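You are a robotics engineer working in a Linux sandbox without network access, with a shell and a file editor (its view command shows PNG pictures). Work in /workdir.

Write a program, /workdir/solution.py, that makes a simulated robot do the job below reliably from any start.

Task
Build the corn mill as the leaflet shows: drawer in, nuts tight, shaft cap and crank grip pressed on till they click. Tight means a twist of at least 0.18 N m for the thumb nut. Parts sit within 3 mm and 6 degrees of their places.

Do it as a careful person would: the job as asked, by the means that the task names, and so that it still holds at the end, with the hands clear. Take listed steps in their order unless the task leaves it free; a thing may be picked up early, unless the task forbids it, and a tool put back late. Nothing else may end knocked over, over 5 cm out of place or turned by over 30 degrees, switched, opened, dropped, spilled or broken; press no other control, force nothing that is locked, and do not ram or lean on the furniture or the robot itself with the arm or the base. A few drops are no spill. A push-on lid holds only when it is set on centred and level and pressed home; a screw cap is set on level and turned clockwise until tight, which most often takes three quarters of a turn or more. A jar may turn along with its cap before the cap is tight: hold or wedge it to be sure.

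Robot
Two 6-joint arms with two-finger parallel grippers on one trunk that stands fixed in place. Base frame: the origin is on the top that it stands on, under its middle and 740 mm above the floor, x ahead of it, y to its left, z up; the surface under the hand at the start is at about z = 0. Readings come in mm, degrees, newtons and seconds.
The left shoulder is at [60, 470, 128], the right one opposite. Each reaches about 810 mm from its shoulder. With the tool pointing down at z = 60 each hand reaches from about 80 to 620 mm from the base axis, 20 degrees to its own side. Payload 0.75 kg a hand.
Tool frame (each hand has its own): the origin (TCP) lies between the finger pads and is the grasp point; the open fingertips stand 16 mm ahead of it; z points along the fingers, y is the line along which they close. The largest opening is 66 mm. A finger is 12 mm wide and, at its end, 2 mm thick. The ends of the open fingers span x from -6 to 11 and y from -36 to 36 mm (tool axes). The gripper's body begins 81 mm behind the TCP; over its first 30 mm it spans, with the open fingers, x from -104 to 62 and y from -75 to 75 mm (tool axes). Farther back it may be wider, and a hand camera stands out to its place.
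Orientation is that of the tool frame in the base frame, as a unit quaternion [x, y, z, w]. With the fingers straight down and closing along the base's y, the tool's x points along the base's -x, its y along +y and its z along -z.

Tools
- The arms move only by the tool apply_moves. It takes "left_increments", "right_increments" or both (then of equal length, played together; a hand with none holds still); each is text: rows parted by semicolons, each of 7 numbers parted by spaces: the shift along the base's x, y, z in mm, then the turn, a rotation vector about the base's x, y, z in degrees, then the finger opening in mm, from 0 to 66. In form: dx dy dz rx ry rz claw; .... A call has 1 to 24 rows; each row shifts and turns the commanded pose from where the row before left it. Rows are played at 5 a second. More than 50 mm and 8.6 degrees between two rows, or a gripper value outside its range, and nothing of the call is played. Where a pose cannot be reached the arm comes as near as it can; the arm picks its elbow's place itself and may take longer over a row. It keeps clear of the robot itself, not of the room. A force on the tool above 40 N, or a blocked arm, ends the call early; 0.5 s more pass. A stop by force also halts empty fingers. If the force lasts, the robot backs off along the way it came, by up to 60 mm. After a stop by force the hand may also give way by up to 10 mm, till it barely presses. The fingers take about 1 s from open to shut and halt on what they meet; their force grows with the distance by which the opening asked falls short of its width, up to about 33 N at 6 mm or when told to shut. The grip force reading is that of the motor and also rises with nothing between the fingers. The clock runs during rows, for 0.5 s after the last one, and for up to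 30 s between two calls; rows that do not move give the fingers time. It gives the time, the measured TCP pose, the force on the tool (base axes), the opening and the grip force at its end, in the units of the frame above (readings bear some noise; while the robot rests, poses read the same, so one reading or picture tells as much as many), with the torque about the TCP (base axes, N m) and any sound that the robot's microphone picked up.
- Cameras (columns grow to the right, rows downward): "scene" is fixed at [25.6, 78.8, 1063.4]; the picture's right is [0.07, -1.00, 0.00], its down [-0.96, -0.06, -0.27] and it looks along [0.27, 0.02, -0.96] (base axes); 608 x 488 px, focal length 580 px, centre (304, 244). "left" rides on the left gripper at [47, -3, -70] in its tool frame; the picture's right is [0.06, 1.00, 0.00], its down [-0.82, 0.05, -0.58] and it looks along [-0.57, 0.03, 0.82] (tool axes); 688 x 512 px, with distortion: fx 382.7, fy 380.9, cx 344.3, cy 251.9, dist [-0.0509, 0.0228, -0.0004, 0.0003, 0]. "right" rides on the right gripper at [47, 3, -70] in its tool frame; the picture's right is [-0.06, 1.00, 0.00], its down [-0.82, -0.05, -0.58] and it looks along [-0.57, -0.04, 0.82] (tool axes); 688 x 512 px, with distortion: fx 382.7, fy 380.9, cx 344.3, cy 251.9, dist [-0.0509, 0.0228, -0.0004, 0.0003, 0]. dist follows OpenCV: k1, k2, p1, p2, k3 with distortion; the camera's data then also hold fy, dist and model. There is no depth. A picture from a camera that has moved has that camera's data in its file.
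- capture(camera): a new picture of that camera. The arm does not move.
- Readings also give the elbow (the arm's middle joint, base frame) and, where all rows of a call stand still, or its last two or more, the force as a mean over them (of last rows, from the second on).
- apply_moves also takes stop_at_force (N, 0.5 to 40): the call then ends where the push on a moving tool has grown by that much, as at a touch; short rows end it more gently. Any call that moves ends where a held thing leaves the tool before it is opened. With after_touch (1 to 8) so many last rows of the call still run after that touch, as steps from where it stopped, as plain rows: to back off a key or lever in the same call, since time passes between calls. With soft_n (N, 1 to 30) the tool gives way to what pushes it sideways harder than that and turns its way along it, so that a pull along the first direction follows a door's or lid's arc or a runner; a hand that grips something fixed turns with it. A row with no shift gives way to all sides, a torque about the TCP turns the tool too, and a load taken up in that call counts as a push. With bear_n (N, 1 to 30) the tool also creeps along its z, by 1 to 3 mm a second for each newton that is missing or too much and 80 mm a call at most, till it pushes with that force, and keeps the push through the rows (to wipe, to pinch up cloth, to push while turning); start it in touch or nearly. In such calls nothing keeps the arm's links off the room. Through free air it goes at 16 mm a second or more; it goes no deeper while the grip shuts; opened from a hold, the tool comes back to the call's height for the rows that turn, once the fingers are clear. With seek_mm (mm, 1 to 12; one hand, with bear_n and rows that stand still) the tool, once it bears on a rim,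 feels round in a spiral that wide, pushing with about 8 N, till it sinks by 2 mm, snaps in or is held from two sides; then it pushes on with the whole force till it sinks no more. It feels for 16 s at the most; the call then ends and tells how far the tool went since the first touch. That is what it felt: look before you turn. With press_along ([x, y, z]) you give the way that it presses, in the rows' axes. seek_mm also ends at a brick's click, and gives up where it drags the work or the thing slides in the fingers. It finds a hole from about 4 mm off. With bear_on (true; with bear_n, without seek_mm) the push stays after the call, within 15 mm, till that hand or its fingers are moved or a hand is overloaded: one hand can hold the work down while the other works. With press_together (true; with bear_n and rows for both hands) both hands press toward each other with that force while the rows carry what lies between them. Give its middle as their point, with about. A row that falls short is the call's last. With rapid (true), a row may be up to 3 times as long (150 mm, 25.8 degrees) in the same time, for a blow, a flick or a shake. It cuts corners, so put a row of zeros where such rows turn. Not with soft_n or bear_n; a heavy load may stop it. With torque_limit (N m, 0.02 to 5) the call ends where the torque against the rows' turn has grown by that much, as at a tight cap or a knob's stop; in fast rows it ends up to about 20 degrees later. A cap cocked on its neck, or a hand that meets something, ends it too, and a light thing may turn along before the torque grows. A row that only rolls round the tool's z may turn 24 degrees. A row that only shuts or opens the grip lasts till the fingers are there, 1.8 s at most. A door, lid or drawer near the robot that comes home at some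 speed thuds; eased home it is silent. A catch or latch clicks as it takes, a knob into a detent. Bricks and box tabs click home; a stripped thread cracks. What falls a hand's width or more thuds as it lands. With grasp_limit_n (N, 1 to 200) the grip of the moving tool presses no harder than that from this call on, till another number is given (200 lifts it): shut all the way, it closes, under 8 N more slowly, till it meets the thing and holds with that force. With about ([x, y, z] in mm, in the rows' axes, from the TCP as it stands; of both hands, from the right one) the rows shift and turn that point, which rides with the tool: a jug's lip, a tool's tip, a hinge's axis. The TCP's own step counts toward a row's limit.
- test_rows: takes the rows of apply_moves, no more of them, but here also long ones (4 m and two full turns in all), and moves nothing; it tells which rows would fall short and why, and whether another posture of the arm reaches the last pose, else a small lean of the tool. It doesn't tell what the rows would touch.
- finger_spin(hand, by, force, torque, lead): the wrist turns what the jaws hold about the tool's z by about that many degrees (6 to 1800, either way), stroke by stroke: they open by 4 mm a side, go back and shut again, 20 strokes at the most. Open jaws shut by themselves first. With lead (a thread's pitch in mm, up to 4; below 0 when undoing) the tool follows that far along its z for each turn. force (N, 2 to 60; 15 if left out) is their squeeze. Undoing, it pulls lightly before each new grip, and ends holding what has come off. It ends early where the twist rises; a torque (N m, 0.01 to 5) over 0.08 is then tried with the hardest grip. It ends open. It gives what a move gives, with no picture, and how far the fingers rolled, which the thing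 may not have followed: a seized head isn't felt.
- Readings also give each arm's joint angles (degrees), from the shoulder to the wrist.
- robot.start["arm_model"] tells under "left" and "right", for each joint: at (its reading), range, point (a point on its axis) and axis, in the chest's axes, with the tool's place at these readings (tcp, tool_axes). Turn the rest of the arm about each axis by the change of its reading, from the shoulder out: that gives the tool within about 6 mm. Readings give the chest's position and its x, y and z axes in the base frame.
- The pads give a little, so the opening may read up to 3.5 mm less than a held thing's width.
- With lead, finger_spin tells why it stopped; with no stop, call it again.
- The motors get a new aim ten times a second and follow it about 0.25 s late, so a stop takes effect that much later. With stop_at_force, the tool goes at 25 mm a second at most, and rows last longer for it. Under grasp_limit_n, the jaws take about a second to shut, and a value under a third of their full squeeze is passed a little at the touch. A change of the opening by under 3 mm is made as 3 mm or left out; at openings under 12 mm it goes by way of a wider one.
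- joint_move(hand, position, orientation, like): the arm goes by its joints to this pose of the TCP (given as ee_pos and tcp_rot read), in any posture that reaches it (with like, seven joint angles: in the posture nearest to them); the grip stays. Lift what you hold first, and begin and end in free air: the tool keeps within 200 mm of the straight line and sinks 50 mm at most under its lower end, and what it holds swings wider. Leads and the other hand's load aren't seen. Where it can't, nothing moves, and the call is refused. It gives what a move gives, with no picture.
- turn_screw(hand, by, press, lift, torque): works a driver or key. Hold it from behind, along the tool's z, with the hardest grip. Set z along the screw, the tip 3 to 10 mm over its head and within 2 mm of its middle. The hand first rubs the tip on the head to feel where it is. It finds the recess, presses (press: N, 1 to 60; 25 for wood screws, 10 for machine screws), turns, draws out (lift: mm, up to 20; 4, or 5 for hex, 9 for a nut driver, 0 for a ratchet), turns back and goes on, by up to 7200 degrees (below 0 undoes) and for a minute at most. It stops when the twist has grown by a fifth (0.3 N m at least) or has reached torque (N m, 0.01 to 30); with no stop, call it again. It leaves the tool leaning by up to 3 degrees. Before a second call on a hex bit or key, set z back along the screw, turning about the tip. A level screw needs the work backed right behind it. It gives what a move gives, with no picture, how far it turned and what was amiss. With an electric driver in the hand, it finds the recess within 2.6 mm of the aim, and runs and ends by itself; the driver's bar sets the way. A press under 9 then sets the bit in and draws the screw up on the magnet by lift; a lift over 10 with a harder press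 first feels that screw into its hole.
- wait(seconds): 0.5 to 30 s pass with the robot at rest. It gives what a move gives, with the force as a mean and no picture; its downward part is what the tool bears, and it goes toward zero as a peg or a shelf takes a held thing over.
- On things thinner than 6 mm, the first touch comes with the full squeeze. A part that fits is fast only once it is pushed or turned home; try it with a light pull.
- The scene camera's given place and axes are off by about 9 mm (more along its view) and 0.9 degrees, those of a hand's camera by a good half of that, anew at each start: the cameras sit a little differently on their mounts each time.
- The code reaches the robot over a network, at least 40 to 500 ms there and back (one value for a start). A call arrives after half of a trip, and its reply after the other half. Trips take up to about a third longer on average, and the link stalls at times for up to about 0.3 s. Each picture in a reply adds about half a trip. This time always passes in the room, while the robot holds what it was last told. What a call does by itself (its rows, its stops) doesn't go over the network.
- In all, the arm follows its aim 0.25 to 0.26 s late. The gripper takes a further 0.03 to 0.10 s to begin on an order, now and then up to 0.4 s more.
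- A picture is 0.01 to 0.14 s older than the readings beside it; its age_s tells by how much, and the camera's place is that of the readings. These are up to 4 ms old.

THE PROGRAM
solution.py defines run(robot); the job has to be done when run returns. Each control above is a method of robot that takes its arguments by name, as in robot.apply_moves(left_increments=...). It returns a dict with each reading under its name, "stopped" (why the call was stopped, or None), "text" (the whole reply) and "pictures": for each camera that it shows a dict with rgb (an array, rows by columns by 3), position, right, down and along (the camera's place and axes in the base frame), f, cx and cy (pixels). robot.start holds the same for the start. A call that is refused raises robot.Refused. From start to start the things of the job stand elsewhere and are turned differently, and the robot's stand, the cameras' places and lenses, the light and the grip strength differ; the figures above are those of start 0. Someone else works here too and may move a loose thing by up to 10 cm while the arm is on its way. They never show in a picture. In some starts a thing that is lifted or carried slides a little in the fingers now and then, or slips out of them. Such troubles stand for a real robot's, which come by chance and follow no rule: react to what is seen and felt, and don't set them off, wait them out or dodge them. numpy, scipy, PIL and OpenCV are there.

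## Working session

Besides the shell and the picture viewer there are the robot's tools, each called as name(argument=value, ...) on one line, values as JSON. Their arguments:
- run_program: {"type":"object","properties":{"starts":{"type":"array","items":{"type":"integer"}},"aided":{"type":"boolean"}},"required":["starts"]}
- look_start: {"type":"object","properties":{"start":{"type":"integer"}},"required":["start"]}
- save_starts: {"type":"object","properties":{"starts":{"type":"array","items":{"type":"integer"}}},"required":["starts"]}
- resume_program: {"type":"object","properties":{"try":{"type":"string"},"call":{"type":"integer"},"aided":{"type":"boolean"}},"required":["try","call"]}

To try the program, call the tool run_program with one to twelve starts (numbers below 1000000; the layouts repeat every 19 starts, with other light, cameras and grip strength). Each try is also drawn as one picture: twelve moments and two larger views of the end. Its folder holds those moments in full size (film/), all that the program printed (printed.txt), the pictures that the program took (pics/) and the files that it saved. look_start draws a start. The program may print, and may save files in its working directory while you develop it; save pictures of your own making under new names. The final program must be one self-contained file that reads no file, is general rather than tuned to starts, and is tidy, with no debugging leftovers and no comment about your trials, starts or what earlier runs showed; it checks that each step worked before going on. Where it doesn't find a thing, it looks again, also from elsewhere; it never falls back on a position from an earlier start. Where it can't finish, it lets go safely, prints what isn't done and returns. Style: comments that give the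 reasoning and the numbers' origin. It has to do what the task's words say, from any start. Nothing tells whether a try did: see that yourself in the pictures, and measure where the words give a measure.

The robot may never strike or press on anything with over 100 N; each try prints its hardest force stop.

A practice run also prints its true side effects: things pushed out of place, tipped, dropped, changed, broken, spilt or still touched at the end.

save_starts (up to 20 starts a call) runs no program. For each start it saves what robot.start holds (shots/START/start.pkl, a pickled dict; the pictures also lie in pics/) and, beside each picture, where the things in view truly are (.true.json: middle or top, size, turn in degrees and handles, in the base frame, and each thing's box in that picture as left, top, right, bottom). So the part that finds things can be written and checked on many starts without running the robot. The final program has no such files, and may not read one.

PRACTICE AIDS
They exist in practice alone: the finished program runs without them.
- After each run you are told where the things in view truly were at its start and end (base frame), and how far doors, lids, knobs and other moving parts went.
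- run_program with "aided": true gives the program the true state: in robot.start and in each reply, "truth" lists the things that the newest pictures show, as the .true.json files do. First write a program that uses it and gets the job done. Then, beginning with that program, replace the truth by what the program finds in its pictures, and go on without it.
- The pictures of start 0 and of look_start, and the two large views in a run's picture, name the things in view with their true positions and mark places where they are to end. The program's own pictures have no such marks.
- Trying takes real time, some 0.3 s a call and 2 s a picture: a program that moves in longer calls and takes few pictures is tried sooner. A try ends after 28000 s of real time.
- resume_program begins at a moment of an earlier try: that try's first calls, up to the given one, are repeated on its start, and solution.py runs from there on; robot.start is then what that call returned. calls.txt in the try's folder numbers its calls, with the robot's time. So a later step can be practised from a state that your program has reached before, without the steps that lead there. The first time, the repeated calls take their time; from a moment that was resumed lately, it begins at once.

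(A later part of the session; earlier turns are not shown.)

```bash
cd /workdir; sed -n 95,237p src/30_view.py; cat src/40_parts.py
```

```text
    def outline(self, shape, place, behind=(), spacing=5.0, framed=True):
        """The edges of a shape that this picture should show: points, directions and weights."""
        eye = carry(inverse(place), self.eye)
        points, runs, weights = shape.edges(eye, spacing * np.linalg.norm(eye) / self.focal[0])
        keep = (weights > 0) & (self.shows(self.project(carry(place, points))) | (not framed))
        points, runs, weights = points[keep], runs[keep], weights[keep]
        keep = ~shape.blocks(points, unit(eye - points))
        world = carry(place, points)
        for other in behind:
            keep &= ~other.blocks(world, unit(self.eye - world))
        return points[keep], runs[keep], weights[keep]

    def trace(self, points, runs):
        """Pixels of edge points, the edges' normals there, and how many pixels a mm of edge takes."""
        pixels = self.project(points)
        along = (self.project(points + 0.1 * runs) - pixels) * 10
        return pixels, unit(along)[..., ::-1] * (1, -1), np.linalg.norm(along, axis=-1)

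    def edges_near(self, pixels, normals, reach):
        """How far along each normal the best edge lies, and its contrast (0 where there is none)."""
        s = np.arange(-reach - 1.0, reach + 1.25, 0.5)
        line = pixels[:, None] + s[:, None] * normals[:, None]
        across = normals[:, None, ::-1] * (1, -1)
        colour = sum(cv2.remap(self.smooth, (line + k * across).astype(np.float32), None, cv2.INTER_LINEAR)
                     for k in (-1.5, 0, 1.5)) / 3
        change = np.linalg.norm(colour[:, 2:] - colour[:, :-2], axis=2)
        contrast = (change / (np.linalg.norm(colour[:, 1:-1], axis=2) + 40))[:, 1:-1]
        before, here, after = change[:, :-2], change[:, 1:-1], change[:, 2:]
        peaks = (here >= before) & (here > after) & self.shows(line[:, 2:-2], 1)
        merit = peaks * np.sqrt(contrast) * np.exp(-0.5 * (s[2:-2] / (0.6 * reach)) ** 2)
        k = np.arange(len(pixels)), merit.argmax(axis=1)
        fine = 0.25 * (before[k] - after[k]) / np.minimum(before[k] - 2 * here[k] + after[k], -1e-6)
        return s[2:-2][k[1]] + np.clip(fine, -0.25, 0.25), contrast[k] * peaks[k]

    def agreement(self, points, runs, weights, blur=1.5, least=0.5):
        """How well edges lie on the picture's; `points` may hold many nearby places at once."""
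        pixels = self.project(points)
        nx, ny = self.trace(points if points.ndim == 2 else points.mean(axis=0), runs)[1].T
        seen, slant = self.shows(pixels) * weights, self.read(self.slant(blur), pixels)
        match = slant[..., 0] * (nx * nx - ny * ny) + slant[..., 1] * 2 * nx * ny
        return (match * seen).sum(axis=-1) / np.maximum(seen.sum(axis=-1), least * weights.sum() + 1e-9)


class Fit:
    """A shape's pose as found in pictures, the share of its edges that were there, how many
    edge points that was, what they tell about the pose (an inverse covariance), and the share
    among the edges that run in the least well met direction. A thing in plain view shows a share
    of 0.6 or more and clutter about a third; the limits used below lie between these."""

    def __init__(self, place, share=0.0, count=0, known=None, least=0.0):
        self.place, self.share, self.count, self.known, self.least = place, share, count, known, least


def fit(views, shape, guess, doubt, behind=(), reaches=(8, 5, 3, 2, 2), start=None, spacing=4.0, size_doubt=0.0):
    """Move a shape till its edges lie on those of the pictures. doubt is how far the guess may be
    off: along x, y, z and about them, or a whole covariance."""
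    doubt = np.asarray(doubt, float)
    prior = np.linalg.inv(doubt) if doubt.ndim == 2 else np.diag(doubt ** -2)
    result = Fit(guess if start is None else start)
    for reach in reaches:
        found = []
        for view in views:
            points, runs, weights = view.outline(shape, result.place, behind, spacing)
            if len(points) < 4:
                continue
            pixels, normals, size = view.trace(carry(result.place, points), runs @ result.place[:3, :3].T)
            # Close by, a shape is not true to a pixel; there misses are counted in half millimetres.
            zoom = np.clip(np.median(size) / 2, 1, 2.2)
            offset, contrast = view.edges_near(pixels, normals, round(reach * zoom))
            # An edge seen nearly end on has its points crowded together.
            weights = weights * np.minimum(size / (np.median(size) + 1e-9), 1)
            found.append((view, points, pixels + offset[:, None] * normals, normals / zoom, weights,
                          np.clip((contrast - 0.02) / 0.06, 0, 1)))
        if not found:
            return Fit(result.place)
        normals, weights, clear = (np.concatenate([f[k] for f in found]) for k in (3, 4, 5))

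        def misses(place):
            return np.concatenate([((v.project(carry(place, p)) - at) * n).sum(axis=1) for v, p, at, n, _, _ in found])

        place = result.place
        for _ in range(3):
            miss = misses(place)
            slope = np.column_stack([(misses(nudged(place, 0.02 * e)) - miss) / 0.02 for e in np.eye(6)])
            # Neighbouring edge points err alike, so each counts as good to 1.5 pixels only.
            trust = weights * clear / (1 + (miss / (0.3 * reach)) ** 2) ** 2 / 1.5 ** 2
            known, pull = slope.T @ (slope * trust[:, None]), slope.T @ (trust * miss)
            if len(views) == 1:
                # A thing that is a little smaller than its shape would seem farther away.
                farther = np.r_[(place[:3, 3] - views[0].eye) * size_doubt, 0, 0, 0]
                taken = np.outer(known @ farther, farther) / (1 + farther @ known @ farther)
                known, pull = known - taken @ known, pull - taken @ pull
            step = np.linalg.solve(known + prior, -pull - prior @ gap(place, guess))
            place = nudged(place, step)
        met = weights * (clear > 0.3) * (np.abs(misses(place)) < 1.1)
        part, whole = (normals.T @ (normals * w[:, None]) for w in (met, weights + 1e-6))
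        least = np.linalg.eigvals(np.linalg.solve(whole + 1e-6 * np.eye(2), part)).real.min()
        result = Fit(place, met.sum() / (weights.sum() + 1e-9), int(met.sum()), known, least)
    return result


def slide(view, shape, guess, reach, behind=(), yaws=(0,), blur=1.5):
    """The best place for a shape within `reach` mm across the line of sight, and its agreement."""
    sight = guess[:3, 3] - view.eye
    step = 1.3 * blur * np.linalg.norm(sight) / view.focal[0]
    a = unit(np.cross(sight, view.place[:3, 1]))
    grid = np.arange(-int(reach / step), int(reach / step) + 1) * step
    shifts = (grid[:, None, None] * a + grid[None, :, None] * unit(np.cross(sight, a))).reshape(-1, 3)
    best = (guess, -1.0)
    for yaw in yaws:
        place = nudged(guess, np.array([0, 0, 0, 0, 0, yaw], float))
        points, runs, weights = view.outline(shape, place, behind, 7.0)
        if len(points) < 6:
            continue
        score = view.agreement(carry(place, points) + shifts[:, None], runs @ place[:3, :3].T, weights, blur, 0.8)
        k = (score * (1 - 0.12 * (shifts ** 2).sum(axis=1) / reach ** 2)).argmax()
        if score[k] > best[1]:
            best = (shifted(place, shifts[k]), float(score[k]))
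    return best


def fingers(width):
    """The edges of the two fingers that a hand camera sees against the room (tool frame), as
    traced in its pictures."""
    lines = []
    for side in (-1, 1):
        def spot(x, y, z):
            return x, side * (y + width / 2), z
        lines += [Line([spot(8.8, -0.1, 16), spot(-1.1, -0.1, 16)], (1, 0, -1)),
                  Line([spot(-1.1, -0.1, 16), spot(-18.0, 4.64, -30.3)], (1, 0, -1)),
                  Line([spot(8.8, 1.9, 16), spot(16.1, 17.8, -20.3)], (1, 0, -1))]
    return Shape(lines)


def hide_fingers(view, tool, width):
    rim = np.array([(8.8, -0.1, 16), (8.8, 1.9, 16), (16.1, 17.8, -20.3), (22.4, 19, -40), (24, 50, -40)])
    back = np.array([(-28, 7.5, -58), (-18.0, 4.64, -30.3), (-1.1, -0.1, 16)])
    mask = np.zeros(view.hidden.shape, np.uint8)
    for side in (-1, 1):
        a, b = (view.project(carry(tool, (p + (0, width / 2, 0)) * (1, side, 1))) for p in (rim, back))
        corners = [(344 + side * 2000, a[-1, 1]), (344 + side * 2000, 2000), (b[0, 0], 2000)]
        cv2.fillPoly(mask, [np.rint(np.vstack([a, corners, b])).astype(np.int32)], 1)
    view.hidden = cv2.dilate(mask, np.ones((7, 7), np.uint8)) > 0


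# ------------------------------------------------------------------------------- the mill's parts

# All sizes were measured in pictures of the parts, to some 0.5 mm. The mill's frame has its origin
# on the table under the centre pin, x along the bridge and the drawer's opening toward -y.
# The rods' distance from the pin, three heights, and the crank's length between its centres:
ROD, ROD_TOP, PIN_TOP, DECK, THROW = 58.1, 184.0, 104.0, 75.5, 80.0
DECK_SHAPE = Shape([box(-73, 73, -67, 67, 66, DECK, crease=0.3),
                    Lathe([(30, DECK), (30, 83.5, 0.5), (25.3, 83.5, 0.5), (25.3, DECK, -1)], weight=0.5)])
BODY = Shape([
    DECK_SHAPE,
    box(-78, 78, -65, 73, 2, 13.5, bevel=3, foot=0.3, weight=0.6),
    box(-69.7, -53.3, -65, 65, 12.5, 67, crease=0.5, weight=0.6),
    box(53.3, 69.7, -65, 65, 12.5, 67, crease=0.5, weight=0.6),
    box(-54, 54, 53, 65, 12.5, 67, weight=0),
    Lathe([(3.8, 73, -1), (3.8, PIN_TOP - 2), (2.3, PIN_TOP), (0, PIN_TOP)], weight=0.5),
    Line([(-69.7, 65, 13.5), (69.7, 65, 13.5)], (0, 1, 0), 0.5),
    *(Line([(s * 53.3, -65, 13.5), (s * 69.7, -65, 13.5)], (0, -1, 0), 0.5) for s in (-1, 1)),
    *(Line([(s * 69.7, -65, 13.5), (s * 69.7, 65, 13.5)], (s, 0, 0), 0.5) for s in (-1, 1)),
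    *(Lathe([(3.8, DECK), (3.8, ROD_TOP - 2), (2.6, ROD_TOP), (0, ROD_TOP)], pose(at=(s * ROD, 0, 0)))
      for s in (-1, 1))])


def tube(radius, bore, height):
    return Lathe([(bore, 0, -1), (radius, 0), (radius, height, 0.5), (bore, height, 0.7), (bore, 0, -1)])


def pointing(at, yaw, lean=0.0, toward=None):
    """A tool pose with the fingers down and the camera looking along the bearing yaw. The
    fingertips are then swung out by lean, toward that bearing unless another is given."""
    out = heading(yaw if toward is None else toward)
    return pose(turn(lean * np.cross(out, UP)) @ turn([0, 0, yaw]) @ np.diag([-1.0, 1.0, -1.0]), at)


def pinch(at, yaw, lean=0.0, toward=None):
    """The tool pose that has the middle of the fingertips' ends at a point."""
    return pointing(at, yaw, lean, toward) @ pose(at=(-3.5, 0, -16))


def round_holds(tips):
    """Ways to take a turned part, with the fingertips `tips` above its foot. A leaning hand
    turns about a point 6 mm up the pads, so that they stay on the part."""
    return [pinch((0, 0, tips + 6), yaw, lean) @ pose(at=(0, 0, 6))
            for lean in (0, 12, 24) for yaw in range(0, 360, 15)]


class Kind:
    """What is known of a part: its shape (origin at its foot, as it stands in the mill), the room
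    that it takes (blocks: x, y, half length, half width, corner radius, top), the width at
    which it is held, the tool poses that hold it, and the turn after which it is the same again."""

    def __init__(self, name, shape, blocks, width=0.0, holds=(), period=360.0):
        self.name, self.shape, self.width, self.holds, self.period = name, shape, width, holds, period
        self.blocks = np.array(blocks, float).reshape(-1, 6)
        self.height, self.round = self.blocks[:, 5].max(), period < 20


def turned(name, solid, width, holds):
    return Kind(name, Shape([solid]), [(0, 0, 0, 0, *solid.rz.max(axis=0))], width, holds, 15.0)


MILL = Kind("mill body", BODY, [
    (0, 4, 75, 66, 3, 13.5), (0, 0, 72, 66, 1, DECK), (0, 0, 0, 0, 30, 83.5),
    (0, 0, 0, 0, 3.8, PIN_TOP), (ROD, 0, 0, 0, 3.8, ROD_TOP), (-ROD, 0, 0, 0, 3.8, ROD_TOP)])
# It is held by its front wall, beside the knob.
DRAWER = Kind("drawer", Shape([
    Shape([box(-51, 51, -47.3, 70.5, 0, 48.6, bevel=1.2, crease=0.2, foot=0.6)], hides=False),
    *(box(*wall, 0.5, 48.5, weight=0)
      for wall in ((-50, 50, -47, -44), (-50, 50, 66.5, 69.5), (-50, -47, -47, 69), (47, 50, -47, 69))),
    box(-50, 50, -47, 69, 0.5, 3.6, weight=0),
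    *(Line([(-47, -44, z), (47, -44, z), (47, 66.5, z), (-47, 66.5, z), (-47, -44, z)], weight=0.5) for z in (3.7, 49)),
    Lathe([(4.3, 0), (4.3, 9, -1), (10.9, 10.5), (10.9, 19.7, 0.3), (8.2, 22.7), (0, 22.7)],
          pose(turn([90, 0, 0]), (0, -47, 26.4)))]),
    [(0, 11, 50, 58, 1, 49), (0, -59, 0, 0, 11, 36)], 4.0,
    [pinch((side * 23, -46, 25), 90 + side * 90) for side in (-1, 1)])
SPRING = turned("spring", Lathe([(5.1, 0, -1), (6.8, 0), (7.8, 1), (7.8, 13), (6.8, 14), (5.1, 13, 0.7), (5.1, 0, -1)]),
                15.6, round_holds(5))
SHAFT = Kind("burr shaft",
             Shape([Lathe([(0, 0), (15.1, 0), (8.6, 26.3, 0.5), (4.9, 26.3, -1), (4.9, 100.3), (4.3, 100.3, -1),
                           (4.3, 113.7), (2.9, 113.7, -1), (2.9, 124.5), (1.9, 126), (0, 126)])]),
             [(0, 0, 0, 0, 15, 27), (0, 0, 0, 0, 4.8, 126)], 7.2, round_holds(102.5), 15.0)
RING = turned("ring burr", Lathe([(16, 0, -1), (23.8, 0), (23.8, 40, 0.5), (18, 40, 0.4), (16, 38, 0.7), (16, 0, -1)]),
              47.6, round_holds(31))
# It is wider than the hand opens, so it is held by the wall of its funnel, with the hand leaning along that.
HOPPER = Kind("hopper",
              Shape([Lathe([(24.5, 0, 0.5), (27.9, 0), (27.9, 32, -1), (43.6, 59), (43.6, 64, 0.3), (40.5, 64, 0.5),
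                            (40.5, 60, -1), (24.5, 32.3, 0.5), (24.5, 0, -1)])]),
              [(0, 0, 0, 0, 43.6, 64)], 4.5,
              [pinch(heading(side) * 34.2 + 44.3 * UP, side + way, 22.7, side + 180)
               for side in range(0, 360, 15) for way in (-90, 90)], 15.0)
PILLAR = turned("pillar", tube(7.9, 5.2, 78), 15.8, round_holds(61))
BRIDGE = Kind("bridge", Shape([box(-72, 72, -12, 12, 0, 12, crease=0.3, foot=0.6), Line(circle(0, 0, 12, 5.7)),
                               Line(circle(ROD, 0, 12, 4.9)), Line(circle(-ROD, 0, 12, 4.9))]),
              [(0, 0, 71, 11, 1, 12)], 24.0, [pinch((0, 0, 2.5), yaw) for yaw in (0, 180)], 180.0)
# It is held on the wrist's axis, about which it will be turned.
NUT = turned("thumb nut", Lathe([(5, 0, 0.7), (7.7, 0, 0.7), (7.7, 4.4, -1), (12.4, 4.4, 0.5),
                                 (12.4, 16, 0.5), (5, 16, 0.7), (5, 0, -1)]),
             25.0, [hold @ pose(at=(3.5, 0, 0)) for hold in round_holds(4)])
COLLAR = turned("collar", tube(16.7, 5.4, 22), 33.4, round_holds(8))
CRANK = Kind("crank", Shape([
    Lathe([(0, 0), (10.9, 0), (10.9, 16, 0.4), (0, 16)]), Line(circle(0, 0, 16, 4.7, 6)),
    Prism([(5, 6.9), (5, -6.9)] + [(81 + 6.9 * np.sin(a), -6.9 * np.cos(a)) for a in np.radians(range(0, 181, 30))],
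          0, 8, bevel=0.8, foot=0.6),
    Lathe([(3.9, 8), (3.9, 23), (3.2, 24), (0, 24)], pose(at=(THROW, 0, 0)))]),
    [(0, 0, 0, 0, 10.9, 16), (43, 0, 38, 0, 6.9, 8), (THROW, 0, 0, 0, 3.9, 24)], 21.8,
    [pointing((0, 0, 19.5), yaw) for yaw in (0, 180)])
GRIP = turned("crank grip", Lathe([(0, 0), (10.9, 0), (10.9, 18, -1), (15, 22), (15, 32, 0.3), (9, 37), (0, 37)]),
              30.0, round_holds(19))
CAP = turned("shaft cap", Lathe([(0, 0), (9, 0), (9, 13.2), (5, 17), (0, 17)]), 17.8, round_holds(4.5))


TRAY = Kind("tray", None, [(0, 0, 132, 92, 18, 12)], period=180.0)
TRAY_FLOOR = 4.0
PEG = Kind("peg", None, [(0, 0, 0, 0, 4, 15)])    # on the tray, one under each pillar
KIT = (DRAWER, SPRING, SHAFT, RING, HOPPER, PILLAR, PILLAR, BRIDGE, NUT, NUT, COLLAR, CRANK, GRIP, CAP)
```

```bash
cd /workdir; cat /tmp/m3.py; cat /tmp/m4.py; ls runs/042_start101; grep -h "== STATE 1[2345]" runs/040_*/notes.txt | head -40
```

```text
import sys; sys.path.insert(0,'/workdir/dev')
from devlib import *
cases=pickle.load(open('/tmp/crank_cases.pkl','rb'))
fitted=[(HOPPER,at(0,86)),(PILLAR,at(ROD,76)),(PILLAR,at(-ROD,76)),(BRIDGE,at(0,154)),(NUT,at(ROD,166)),(NUT,at(-ROD,166)),(COLLAR,at(0,166)),(CAP,at(0,206)),(DRAWER,DRAWER_SEAT)]
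B=[BODY.at(np.eye(4))]+[k.shape.at(s) for k,s in fitted]
def mk(it):
    v=View(it['pic'],it['cam']); hide_fingers(v,it['tool'],it['width']); return v
def polar(s):
    p=carry(s,(THROW,0,24)); return np.array([np.hypot(*p[:2]),bearing(p),p[2]])
def sight(view,yaw0,behind,span):
    best=(-9,None)
    for yaw in yaw0+np.array(span):
      for sag in (0,1.5,3,4.5):
        place=at(0,188,yaw)@pose(turn([0,sag,0]))
        p,r,w=view.outline(CRANK.shape,place,behind,3.0)
        s=view.agreement(carry(place,p),r@place[:3,:3].T,w,0.8)*(len(p)>20)
        if s>best[0]: best=(s,place,yaw)
    guess=at(0,188,best[2])@pose(turn([0,1,0]))
    f=fit([view],CRANK.shape,guess,doubt_at(guess,guess,(0.5,0.5,1.0),(1.0,2.5,3.0)),behind,(5,3,2),best[1])
    return f,best[0]
if __name__=='__main__':
  ims=[]
  for c in cases:
    far,near=c['far'],c['near']; y=yaw_of(far['found'])
    v=mk(near); beh=B+[GRIP.shape.at(near['found'])]
    f,s=sight(v,y,beh,np.arange(-10,10.1,1))
    ff,sf=sight(mk(far),y,B,np.arange(-4,4.1,1))
    print(c['run'],'far',polar(far['found']),f"{far['args'][0]:.2f}",'far2',polar(ff.place),f'{ff.share:.2f} near',polar(f.place),f'{f.share:.2f} {f.count} {s:.2f} d',(polar(f.place)-polar(far['found']))*(1,1.4,1))
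    ims.append(draw(v,[(CRANK.shape,f.place,(0,255,255),beh)],3,(270,60,430,220)))
  tiles(ims[-24:],'/tmp/a.png',260,6)
import sys; sys.path.insert(0,'/workdir/dev')
sys.path.insert(0,'/tmp')
from m3 import *
SAG=1.8
def sight2(view,yaws,behind,dd=(0.5,0.5,0.5),da=(1.0,0.8,3.0)):
    places=[at(0,188,y)@pose(turn([0,SAG,0])) for y in yaws]; sc=[]
    for place in places:
        p,r,w=view.outline(CRANK.shape,place,behind,3.0)
        sc.append(view.agreement(carry(place,p),r@place[:3,:3].T,w,0.8)*(len(p)>20))
    guess=places[int(np.argmax(sc))]
    return fit([view],CRANK.shape,guess,doubt_at(guess,guess,dd,da),behind,(5,3,2)),max(sc)
def sf(view,kind,guess,behind):
    doubt=np.diag([1.0,1.0,6.0,2.0,2.0,3.0])**2
    tries=[fit([view],kind.shape,guess,doubt,behind,(5,3,2),shifted(guess,z*UP),size_doubt=0.01) for z in (0,4,8,13,19,26)]
    f=max(tries,key=lambda f:f.share-0.008*abs(f.place[2,3]-guess[2,3])); return f'{f.share:.2f}/{f.count:3d}/{f.place[2,3]-guess[2,3]:4.1f}/c{colour_share(view,kind,f.place):.1f}'
D=[]
for c in cases:
    far,near=c['far'],c['near']
    vf=mk(far); ff,s1=sight2(vf,np.arange(-60,0,2),B)
    v=mk(near); beh=B+[GRIP.shape.at(near['found'])]
    f,s=sight2(v,yaw_of(ff.place)+np.arange(-8,8.1,1),beh)
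    neg=max(sight2(v,yaw_of(ff.place)+w*np.arange(8,24,1),beh)[1] for w in (-1,1))
    d=(polar(f.place)-polar(ff.place))*(1,1.4,1); D.append(d)
    a=c['after'][0]; va=mk(a); g=GRIP.shape.at(upright(*carry(f.place,(THROW,0,24))-16*UP)); fa,sa=sight2(va,np.arange(-60,0,2),B+[g])
    Bc=[b for b,(k,_) in zip(B[1:],fitted) if k is not CAP]+B[:1]
    print(c['run'][4:],f'far {ff.share:.2f} {s1:.2f} near {f.share:.2f} {s:.2f} neg {neg:.2f}',d,f'after {fa.share:.2f} {sa:.2f} {yaw_of(fa.place):.1f} ({a["args"][2]:.1f})',
      'grip',sf(va,GRIP,upright(*carry(fa.place,(THROW,0,24))-16*UP),B+[CRANK.shape.at(fa.place)]),'none',sf(vf,GRIP,upright(*carry(ff.place,(THROW,0,24))-16*UP),B+[CRANK.shape.at(ff.place)]),
      'cap',sf(vf,CAP,at(0,206),Bc+[CRANK.shape.at(ff.place)]))
print(np.mean(D,0),np.std(D,0))
calls.txt
film
film.png
pics
printed.txt
solution.py
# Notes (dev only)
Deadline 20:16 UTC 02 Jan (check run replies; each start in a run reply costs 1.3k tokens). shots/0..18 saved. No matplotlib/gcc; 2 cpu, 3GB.
949 == STATE 12 set the collar on 949 t None
1004 == STATE 13 set the crank on 1004 t None
1033 == STATE 14 press the shaft cap on 1033 t 1707.20
1093 == STATE 15 press the crank grip on 1093 t 1795.20
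968 == STATE 12 set the collar on 968 t None
1022 == STATE 13 set the crank on 1022 t None
1058 == STATE 14 press the shaft cap on 1058 t 1738.60
1123 == STATE 15 press the crank grip on 1123 t 1835.20
1083 == STATE 12 set the collar on 1083 t None
1134 == STATE 13 set the crank on 1134 t None
1167 == STATE 14 press the shaft cap on 1167 t 2084.20
1194 == STATE 15 press the crank grip on 1194 t 2129.60
923 == STATE 12 set the collar on 923 t None
983 == STATE 13 set the crank on 983 t None
1011 == STATE 14 press the shaft cap on 1011 t 1826.90
1064 == STATE 15 press the crank grip on 1064 t 1913.10
1060 == STATE 12 set the collar on 1060 t None
1123 == STATE 13 set the crank on 1123 t None
1184 == STATE 14 press the shaft cap on 1184 t 1736.60
1242 == STATE 15 press the crank grip on 1242 t 1813.90
1113 == STATE 12 set the collar on 1113 t None
1172 == STATE 13 set the crank on 1172 t None
1206 == STATE 14 press the shaft cap on 1206 t 1846.40
1273 == STATE 15 press the crank grip on 1273 t 1938.20
1049 == STATE 12 set the collar on 1049 t None
1114 == STATE 13 set the crank on 1114 t None
1146 == STATE 14 press the shaft cap on 1146 t 1857.50
1207 == STATE 15 press the crank grip on 1207 t 1948.70
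```

```bash
cd /workdir; cat src/50_arm.py | sed -n 60,218p
```

```text
        self.droop = np.zeros(6)                                  # the band's middle less the order
        self.misses = []                                          # poses at which it bumped, or failed to grip
        self.snaps = 0                                            # how often something was heard to snap in
        self.take(robot.start)
        self.order, self.claw = self.q.copy(), min(self.width, 66.0)

    def take(self, reply):
        self.snaps += any(word in str(reply.get("heard")) for word in ("snap", "click"))
        self.read = pose(Rotation.from_quat(reply[self.hand + "_tcp_rot"]).as_matrix(), reply[self.hand + "_ee_pos"])
        self.width = reply[self.hand + "_grip_width"]
        self.force = np.array(reply[self.hand + "_force"], float)
        self.twist = reply[self.hand + "_wrist_torque"][2]
        # The TCP's place is read more finely than the joints, so it refines them.
        q = np.array(reply[self.hand + "_joint angles"], float)[JOINTS]
        T, slope, _ = self.chain.forward(q)
        self.q = q + np.linalg.pinv(slope[:3]) @ (self.read[:3, 3] - T[:3, 3])
        return reply

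    def truly(self, q):
        """Where the tool is when the joints read q."""
        return self.chain.forward(q + self.errors[:6])[0] @ nudged(np.eye(4), self.errors[6:])

    @property
    def tool(self):
        return self.truly(self.q)

    def range_to(self, point):
        return float(np.linalg.norm((point - self.shoulder)[:2]))

    def misses_at(self, tool):
        return sum(np.linalg.norm(gap(tool, other)) < 25 for other in self.misses)

    def joints_for(self, goal, stretch=594.0):
        """The readings at which the tool has this pose, or None. The wrist, 200 mm behind the TCP,
        is kept within `stretch` of the shoulder; the straight arm would give 606 mm."""
        wrist = carry(goal, (0, 0, -200))
        if np.linalg.norm(wrist - self.shoulder) > stretch or self.range_to(wrist) < 110:
            return None
        # Start from an elbow-up posture that faces the goal.
        near = np.array([bearing(wrist - self.shoulder) * self.chain.axes[0, 2], 0, 80, 0, 80, 0.0])
        T, slope, _ = self.chain.forward(near)
        near[5] = gap(goal, T)[3:] @ slope[3:, 5]
        q = self.chain.solve(goal @ inverse(nudged(np.eye(4), self.errors[6:])), near)
        if q is None:
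            return None
        q = q - self.errors[:6]
        inside = np.all((q > self.chain.range[:, 0] + 4) & (q < self.chain.range[:, 1] - 4))
        return q if inside and q[4] > 15 and q[0] > -80 else None    # it does not go behind its shoulder

    def call(self, name, **arguments):
        try:
            return self.take(getattr(self.robot, name)(**arguments))
        except self.robot.Refused as refusal:
            self.order = self.q - self.droop
            raise Trouble(f"the robot refused a move: {refusal}") from refusal

    def play(self, steps, claw=None, **options):
        """Play rows of six numbers each; tell why they were stopped, if they were."""
        self.claw = self.claw if claw is None else float(np.clip(claw, 0, 66))
        rows = [" ".join(f"{x:.3f}" for x in (*step, self.claw)) for step in steps]
        for k in range(0, len(rows), 24):
            reply = self.call("apply_moves", **{self.hand + "_increments": ";".join(rows[k:k + 24])}, **options)
            if reply["stopped"]:
                note("stopped", reply["stopped"], self.width, self.force)
                self.order = self.q - self.droop    # a stop leaves the arm where it is, not pushing
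                if self.held is not None:
                    self.call("wait", seconds=1.0)    # time for the fingers to shut, if they are empty
                break
        if self.held is not None and self.claw == 0 and self.width < 0.8:
            thing, self.held = self.held, None
            thing.place = self.tool @ self.hold
            thing.lose()
            raise Trouble(f"the {thing.kind.name} slipped out of the {self.hand} hand")
        return reply["stopped"]

    def between(self, a, b, shares):
        """Poses on the way from joints a to joints b. The TCP goes straight, and the tool turns as
        it would if all joints moved evenly, which keeps the wrist within its range."""
        first, last = (self.chain.forward(q)[0][:3, 3] for q in (a, b))
        return [pose(self.chain.forward(a + s * (b - a))[0][:3, :3], first + s * (last - first)) for s in shares]

    def steer(self, q, pace=45.0, learn=True, **options):
        """Go to where the joints read q, easing in and out, by `pace` mm a row at most. A row may
        be 50 mm and 8.6 degrees, and easing makes the longest one 1.5 times the mean."""
        way = np.where(np.abs(q - self.q) > 0.04, np.sign(q - self.q), 0)
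        order = np.where(way != 0, q - self.droop + way * self.band, self.order)
        marks = self.between(self.order, order, np.linspace(0, 1, 9))
        steps = np.array([gap(b, a) for a, b in zip(marks, marks[1:])]).reshape(8, 2, 3)
        length, angle = 8 * np.linalg.norm(steps, axis=2).max(axis=0)
        s = np.linspace(0, 1, 2 + int(1.5 * max(length / pace, angle / 8.2)))
        poses = self.between(self.order, order, s * s * (3 - 2 * s))
        before, self.order = self.q, order
        stopped = self.play([gap(b, a) for a, b in zip(poses, poses[1:])] + [np.zeros(6)], **options)
        if learn and not stopped:
            self.learn(before, way)
        return stopped

    def learn(self, before, way):
        lag = self.q - self.order
        moved = (self.q - before) * way > 0.05
        middle = np.where(moved, lag + way * self.band, np.clip(self.droop, lag - self.band, lag + self.band))
        # After a long move the load is a new one; after a short one half the miss is chance.
        self.droop = self.droop + (middle - self.droop) * (1.0 if np.abs(self.q - before).max() > 6 else 0.5)

    def move(self, goal, pace=45.0, **options):
        q = self.joints_for(goal, 601.0)
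        if q is None:
            raise Trouble(f"the {self.hand} hand cannot reach {np.round(goal[:3, 3])}")
        return self.steer(q, pace, **options)

    def go(self, goal, pace=45.0, **options):
        """A move that has to run to its end. If it does not, the hand backs off the way it came."""
        before, stopped = self.q, self.move(goal, pace, **options)
        if stopped:
            self.misses.append(goal)
            back = before - self.q
            self.steer(self.q + back * min(1.0, 15 / (np.abs(back).max() + 0.1)), 12, learn=False)
            raise Trouble(f"the {self.hand} hand was stopped: {stopped}")

    def settle(self, goal, point=(0, 0, 16), within=0.6, tries=6):
        """Creep up to a pose till a point of the tool frame is that near its place, sideways.
        Tell how near it has come."""
        for _ in range(tries):
            miss, askew = carry(goal, point) - carry(self.tool, point), np.abs(gap(goal, self.tool)[3:]).max()
            if np.hypot(*miss[:2]) < within and abs(miss[2]) < 1 + within and askew < 0.4 + within / 2:
                break
            self.go(goal, 20)
        return np.hypot(*(carry(goal, point) - carry(self.tool, point))[:2])

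    def advance(self, goal, way, step, give, press=False, learn=True):
        """Go on to a pose in short steps along `way`; with `press`, till something bears against
        the hand. Tell how far short of the pose it came. The arm gives by about 1 mm a newton,
        so it is taken as held up once it lags by `give` mm."""
        lead = left = (goal - self.tool)[:3, 3] @ way
        while True:
            lead, droop = max(lead - step, -give - 3 if press else min(-1.0, lead - 2)), self.droop
            self.go(shifted(goal, -lead * way), 14, learn=learn)
            left = (goal - self.tool)[:3, 3] @ way
            if left - lead > 2:
                self.droop = droop
            if left - lead > give or left < (-3 if press else 1) or lead <= -give - 3:
                return left

    def relax(self):
        """Stop pushing: order the joints to where they are."""
        poses = self.between(self.order, self.q - self.droop, (0, 0.5, 1))
        self.order = self.q - self.droop
        self.play([gap(b, a) for a, b in zip(poses, poses[1:])])

    def roll(self, angle, step=23.5, **options):
        """Turn the hand about its own axis, by the last joint alone; such rows may be 24 degrees."""
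        rows = max(1, int(np.ceil(abs(angle) / step)))
        axis = self.chain.forward(self.order)[1][3:, 5]
        self.order = self.order + np.r_[np.zeros(5), angle]
        return self.play([np.r_[0, 0, 0, axis * angle / rows]] * rows + [np.zeros(6)], **options)

    def grip(self, claw):
        self.play([np.zeros(6)], claw)
        return self.width
```

```bash
cd /workdir; for r in 040_start88 040_start92; do awk '/## STEP 14/,/## STEP 17/' runs/$r/notes.txt | grep -v " mill \| held " | cut -c1-120 | head -70; echo; done; grep -h "STEP 15" -A60 runs/0{38,39,40}_*/notes.txt | grep " gate " | awk '{print $4,$5,$6}' | sort | uniq -c | sort -rn | head -5
```

```text
1004 ## STEP 14 press the shaft cap on
1008 sight shaft cap 0.97 48 [0.7 1.2 0.1 0.0 0.0 -0.0] 0.99
1021 over [0.1 -0.1 -1.1 0.1 0.3 -0.1]
1026 gate 216.00 [0.0 0.0] -1.18 [-1.2 4.2 2.3]
1027 seat -1.18 [0.0 0.0] [-0.4 -0.2 7.1]
1028 press 3 [0.1 -0.4 0.7] [1.9 -2.4 11.5] 0
1029 press 6 [0.1 -0.5 0.6] [1.6 -3.6 17.6] 0
1030 press 9 [-0.3 -0.3 -0.3] [-1.0 -2.1 20.4] 1
1033 == STATE 14 press the shaft cap on 1033 t 1707.20
1033 ## STEP 15 press the crank grip on
1037 sight crank grip 0.88 84 [-0.2 1.2 -0.0 0.0 -0.0 0.0] 0.98
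1053 put 1.14 [0.3 2.7 11.4]
1060 crank 0.72 63 -33.56 [66.6 -44.1 212.8]
1063 sight crank grip 0.71 55 [1.7 2.3 -0.1 -0.0 -0.0 0.0] 0.95
1079 over [0.2 -0.7 -1.4 0.2 0.1 0.1]
1083 gate 212.84 [0.0 0.0] 0.81 [-0.1 -0.8 6.1]
1086 seat 0.24 [0.0 0.0] [-0.3 -0.8 5.7]
1087 press 3 [0.1 -1.0 -1.7] [0.0 -1.0 7.0] 1
1088 press 6 [-0.9 -1.2 -3.3] [0.0 -1.5 9.5] 1
1089 press 9 [-1.6 -1.7 -4.7] [-0.3 -2.6 14.1] 1
1090 press 12 [-2.5 -1.1 -6.0] [-2.3 -0.2 16.3] 2
1093 == STATE 15 press the crank grip on 1093 t 1795.20
1093 ## STEP 16 turn the crank to its place
1095 crank 0.63 31 -32.42 [67.4 -42.9 212.1]
1111 crank 0.64 31 -29.91 [69.3 -39.9 212.2]
1111 == STATE 16 turn the crank to its place 1111 t None
1111 ## STEP 17 see that the drawer has stayed in

1123 ## STEP 14 press the shaft cap on
1127 sight shaft cap 1.00 49 [-2.2 -0.3 -0.1 0.0 -0.0 0.0] 0.79
1140 over [0.5 0.5 -0.5 -0.1 0.2 0.2]
1144 gate 216.00 [0.0 0.0] 8.39 [3.7 -5.3 18.1]
1153 over [-0.2 -0.9 -0.3 -0.2 -0.0 -0.0]
1158 gate 216.00 [0.0 0.0] 6.48 [0.8 -3.6 14.4]
1167 over [0.1 0.7 -2.6 0.7 0.3 -0.3]
1174 gate 216.00 [1.1 0.5] 1.33 [-0.1 -1.9 14.7]
1177 seat 0.75 [0.0 0.0] [1.1 -2.2 12.3]
1178 press 3 [0.7 -1.0 2.3] [0.4 -1.3 11.1] 0
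1179 press 6 [0.4 -0.9 1.4] [1.7 -2.8 16.1] 0
1180 press 9 [0.5 -0.6 0.6] [1.1 -1.5 19.0] 0
1181 press 12 [0.2 -0.6 -0.9] [1.4 -0.2 20.2] 1
1184 == STATE 14 press the shaft cap on 1184 t 1736.60
1184 ## STEP 15 press the crank grip on
1188 sight crank grip 0.74 70 [-1.1 0.1 -0.3 0.0 0.0 0.0] 0.99
1203 put -1.04 [2.0 6.2 13.2]
1210 crank 0.68 60 -30.41 [69.2 -40.6 211.4]
1213 sight crank grip 0.71 58 [-0.5 1.1 0.1 -0.0 0.0 -0.0] 0.97
1230 over [-0.2 0.1 -0.8 0.1 0.2 -0.2]
1235 gate 211.38 [0.0 0.0] -2.85 [0.3 0.1 4.0]
1236 seat -1.04 [0.0 0.0] [0.9 -2.7 7.5]
1237 press 3 [-2.3 0.1 -1.0] [1.1 -1.9 14.0] 1
1238 press 6 [-2.8 0.4 -1.7] [-2.1 -0.8 17.5] 1
1239 press 9 [-3.9 0.6 -4.4] [-3.7 0.4 17.9] 2
1242 == STATE 15 press the crank grip on 1242 t 1813.90
1242 ## STEP 16 turn the crank to its place
1245 crank 0.54 28 -30.90 [68.5 -41.1 212.3]
1245 == STATE 16 turn the crank to its place 1245 t None
1245 ## STEP 17 see that the drawer has stayed in

      1 [0.0 0.0] 0.93
      1 [0.0 0.0] 0.81
      1 [0.0 0.0] 0.50
      1 [0.0 0.0] -3.93
      1 [0.0 0.0] -3.07
```

```bash
cd /workdir; sed -n 1,330p src/78_hands.py | grep -n "def " ; sed -n '/def let_go/,/def set_down/p' src/78_hands.py; sed -n '/def set_down/,/def hand_over/p' src/78_hands.py | head -80
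```

```text
5:def opening(kind):
9:def hover(thing, tool):
27:    def awkwardness(self, arm, tool, rise, width, blocks):
41:    def can_take(self, arm, thing):
46:    def choose(self, arm, thing, places, rise, extra=lambda tool: 0):
66:    def take(self, arm, thing, hold, widths, rise):
90:    def pick(self, arm, thing, hold):
107:    def let_go(self, arm, rise):
122:    def put(self, arm, place):
136:    def spots(self, mill_at, blocks):
150:    def set_down(self, arm):
169:    def lower(self, arm):
175:    def hand_over(self, thing):
192:    def headroom(self, tool, width):
198:    def righting_holds(self, kind, place):
214:    def reaching(self, point, rot):
221:    def low_awkwardness(self, arm, tool, rise, claw, blocks):
224:    def lay_down(self, arm, thing, hold, rot, claw, next_holds=()):
244:    def righting_plans(self, arm, thing, place):
263:    def clearing_plans(self, arm, thing):
283:    def make_room(self, thing):
305:    def right_up(self, thing):
    def let_go(self, arm, rise):
        thing, tool = arm.held, arm.tool
        thing.place = tool @ arm.hold
        arm.relax()
        arm.grip(arm.width + 12)
        arm.held = None
        back = tool @ pose(at=(0, 0, -55))
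        if thing.kind is HOPPER and arm.claw > 50 and arm.joints_for(back, 601.0) is not None:
            # It was held round its neck, and fingers that rose from there would tip the funnel over.
            arm.go(back, 15)
            tool, rise = back, rise - 30
        while rise > 0 and arm.joints_for(drawn_back(tool, rise), 601.0) is None:
            rise -= 5
        arm.go(drawn_back(tool, max(rise, 0)), 20)

    def put(self, arm, place):
        """Stand the held thing on the table."""
        thing = arm.held
        thing.rest = place
        self.travel(arm, shifted(place, 14 * UP) @ inverse(arm.hold))
        self.sight_held(snap(arm))
        goal = place @ inverse(arm.hold)
        arm.go(shifted(goal, 5 * UP), 15)
        arm.advance(goal, -UP, 2.5, 4.0, press=True)
        note("put", gap(arm.tool, goal)[2], arm.force)
        thing.place = place
        self.let_go(arm, hover(thing, goal))
        thing.place = shifted(place, (thing.at - place[:3, 3]) * (1, 1, 0))

    def spots(self, mill_at, blocks):
        """Points of the table that both hands reach, and what speaks against each as a place to
        hand over, with the mill at mill_at: a long reach, little room, the mill under the arm."""
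        points = grid(range(105, 340, 15), range(-90, 100, 15))
        reach = np.max([np.linalg.norm((points - arm.shoulder)[:, :2], axis=1) for arm in self.arms], axis=0)
        space = table_room(points, blocks)
        to_mill = (np.asarray(mill_at)[..., None, :] - points)[..., :2]
        to_shoulder = unit((self.left.shoulder - points)[:, :2])
        beside = np.abs(to_mill[..., 0] * to_shoulder[:, 1] - to_mill[..., 1] * to_shoulder[:, 0])
        apart = np.linalg.norm(to_mill, axis=-1)
        cost = ((reach - 470) / 2 + 2 * np.maximum(0, reach - 530)
                + np.maximum(0, 65 - space) + np.maximum(0, 190 - apart))
        return points, cost + np.maximum(0, 100 - beside) / 3 + 999 * ((space < 35) | (apart < 135))

    def set_down(self, arm):
    def set_down(self, arm):
        """Get rid of a held part, if it can be done where it stood last. Should it have swung
        too far in the fingers to be stood up, it is laid down as it hangs."""
        thing, blocks = arm.held, self.blocks()
        mill_at = self.mill.haunt[:3] if self.mill.place is None else self.mill.at
        points, costs = self.spots(mill_at, self.blocks(self.mill))
        options = [(0.0, thing.rest)]
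        for more, rot in ((30, thing.rest[:3, :3]), (200, (arm.tool @ arm.hold)[:3, :3])):
            for k, yaw in itertools.product(np.argsort(costs)[:24:4], range(0, 360, 30)):
                place = upright(*points[k], yaw) @ resting(thing.kind, rot)
                if room(carry(place, skin(thing.kind)), blocks) > 10:
                    options.append((more + costs[k] / 5, place))
        blocks = self.blocks(*self.trays)
        _, place = min(options,
                       key=lambda o: o[0] + self.awkwardness(arm, o[1] @ inverse(arm.hold), 20, arm.width + 12, blocks))
        self.put(arm, place)
        if lean_of(place) > 3:
            thing.lose()

    def lower(self, arm):
        """The last resort: bring a held part straight down till it bears on something, and let go."""
        foot = carry(arm.tool @ arm.hold, skin(arm.held.kind))[:, 2].min()
        arm.advance(shifted(arm.tool, -foot * UP), -UP, 4.0, 5.0, press=True)
        self.let_go(arm, 40)

    def hand_over(self, thing):
```

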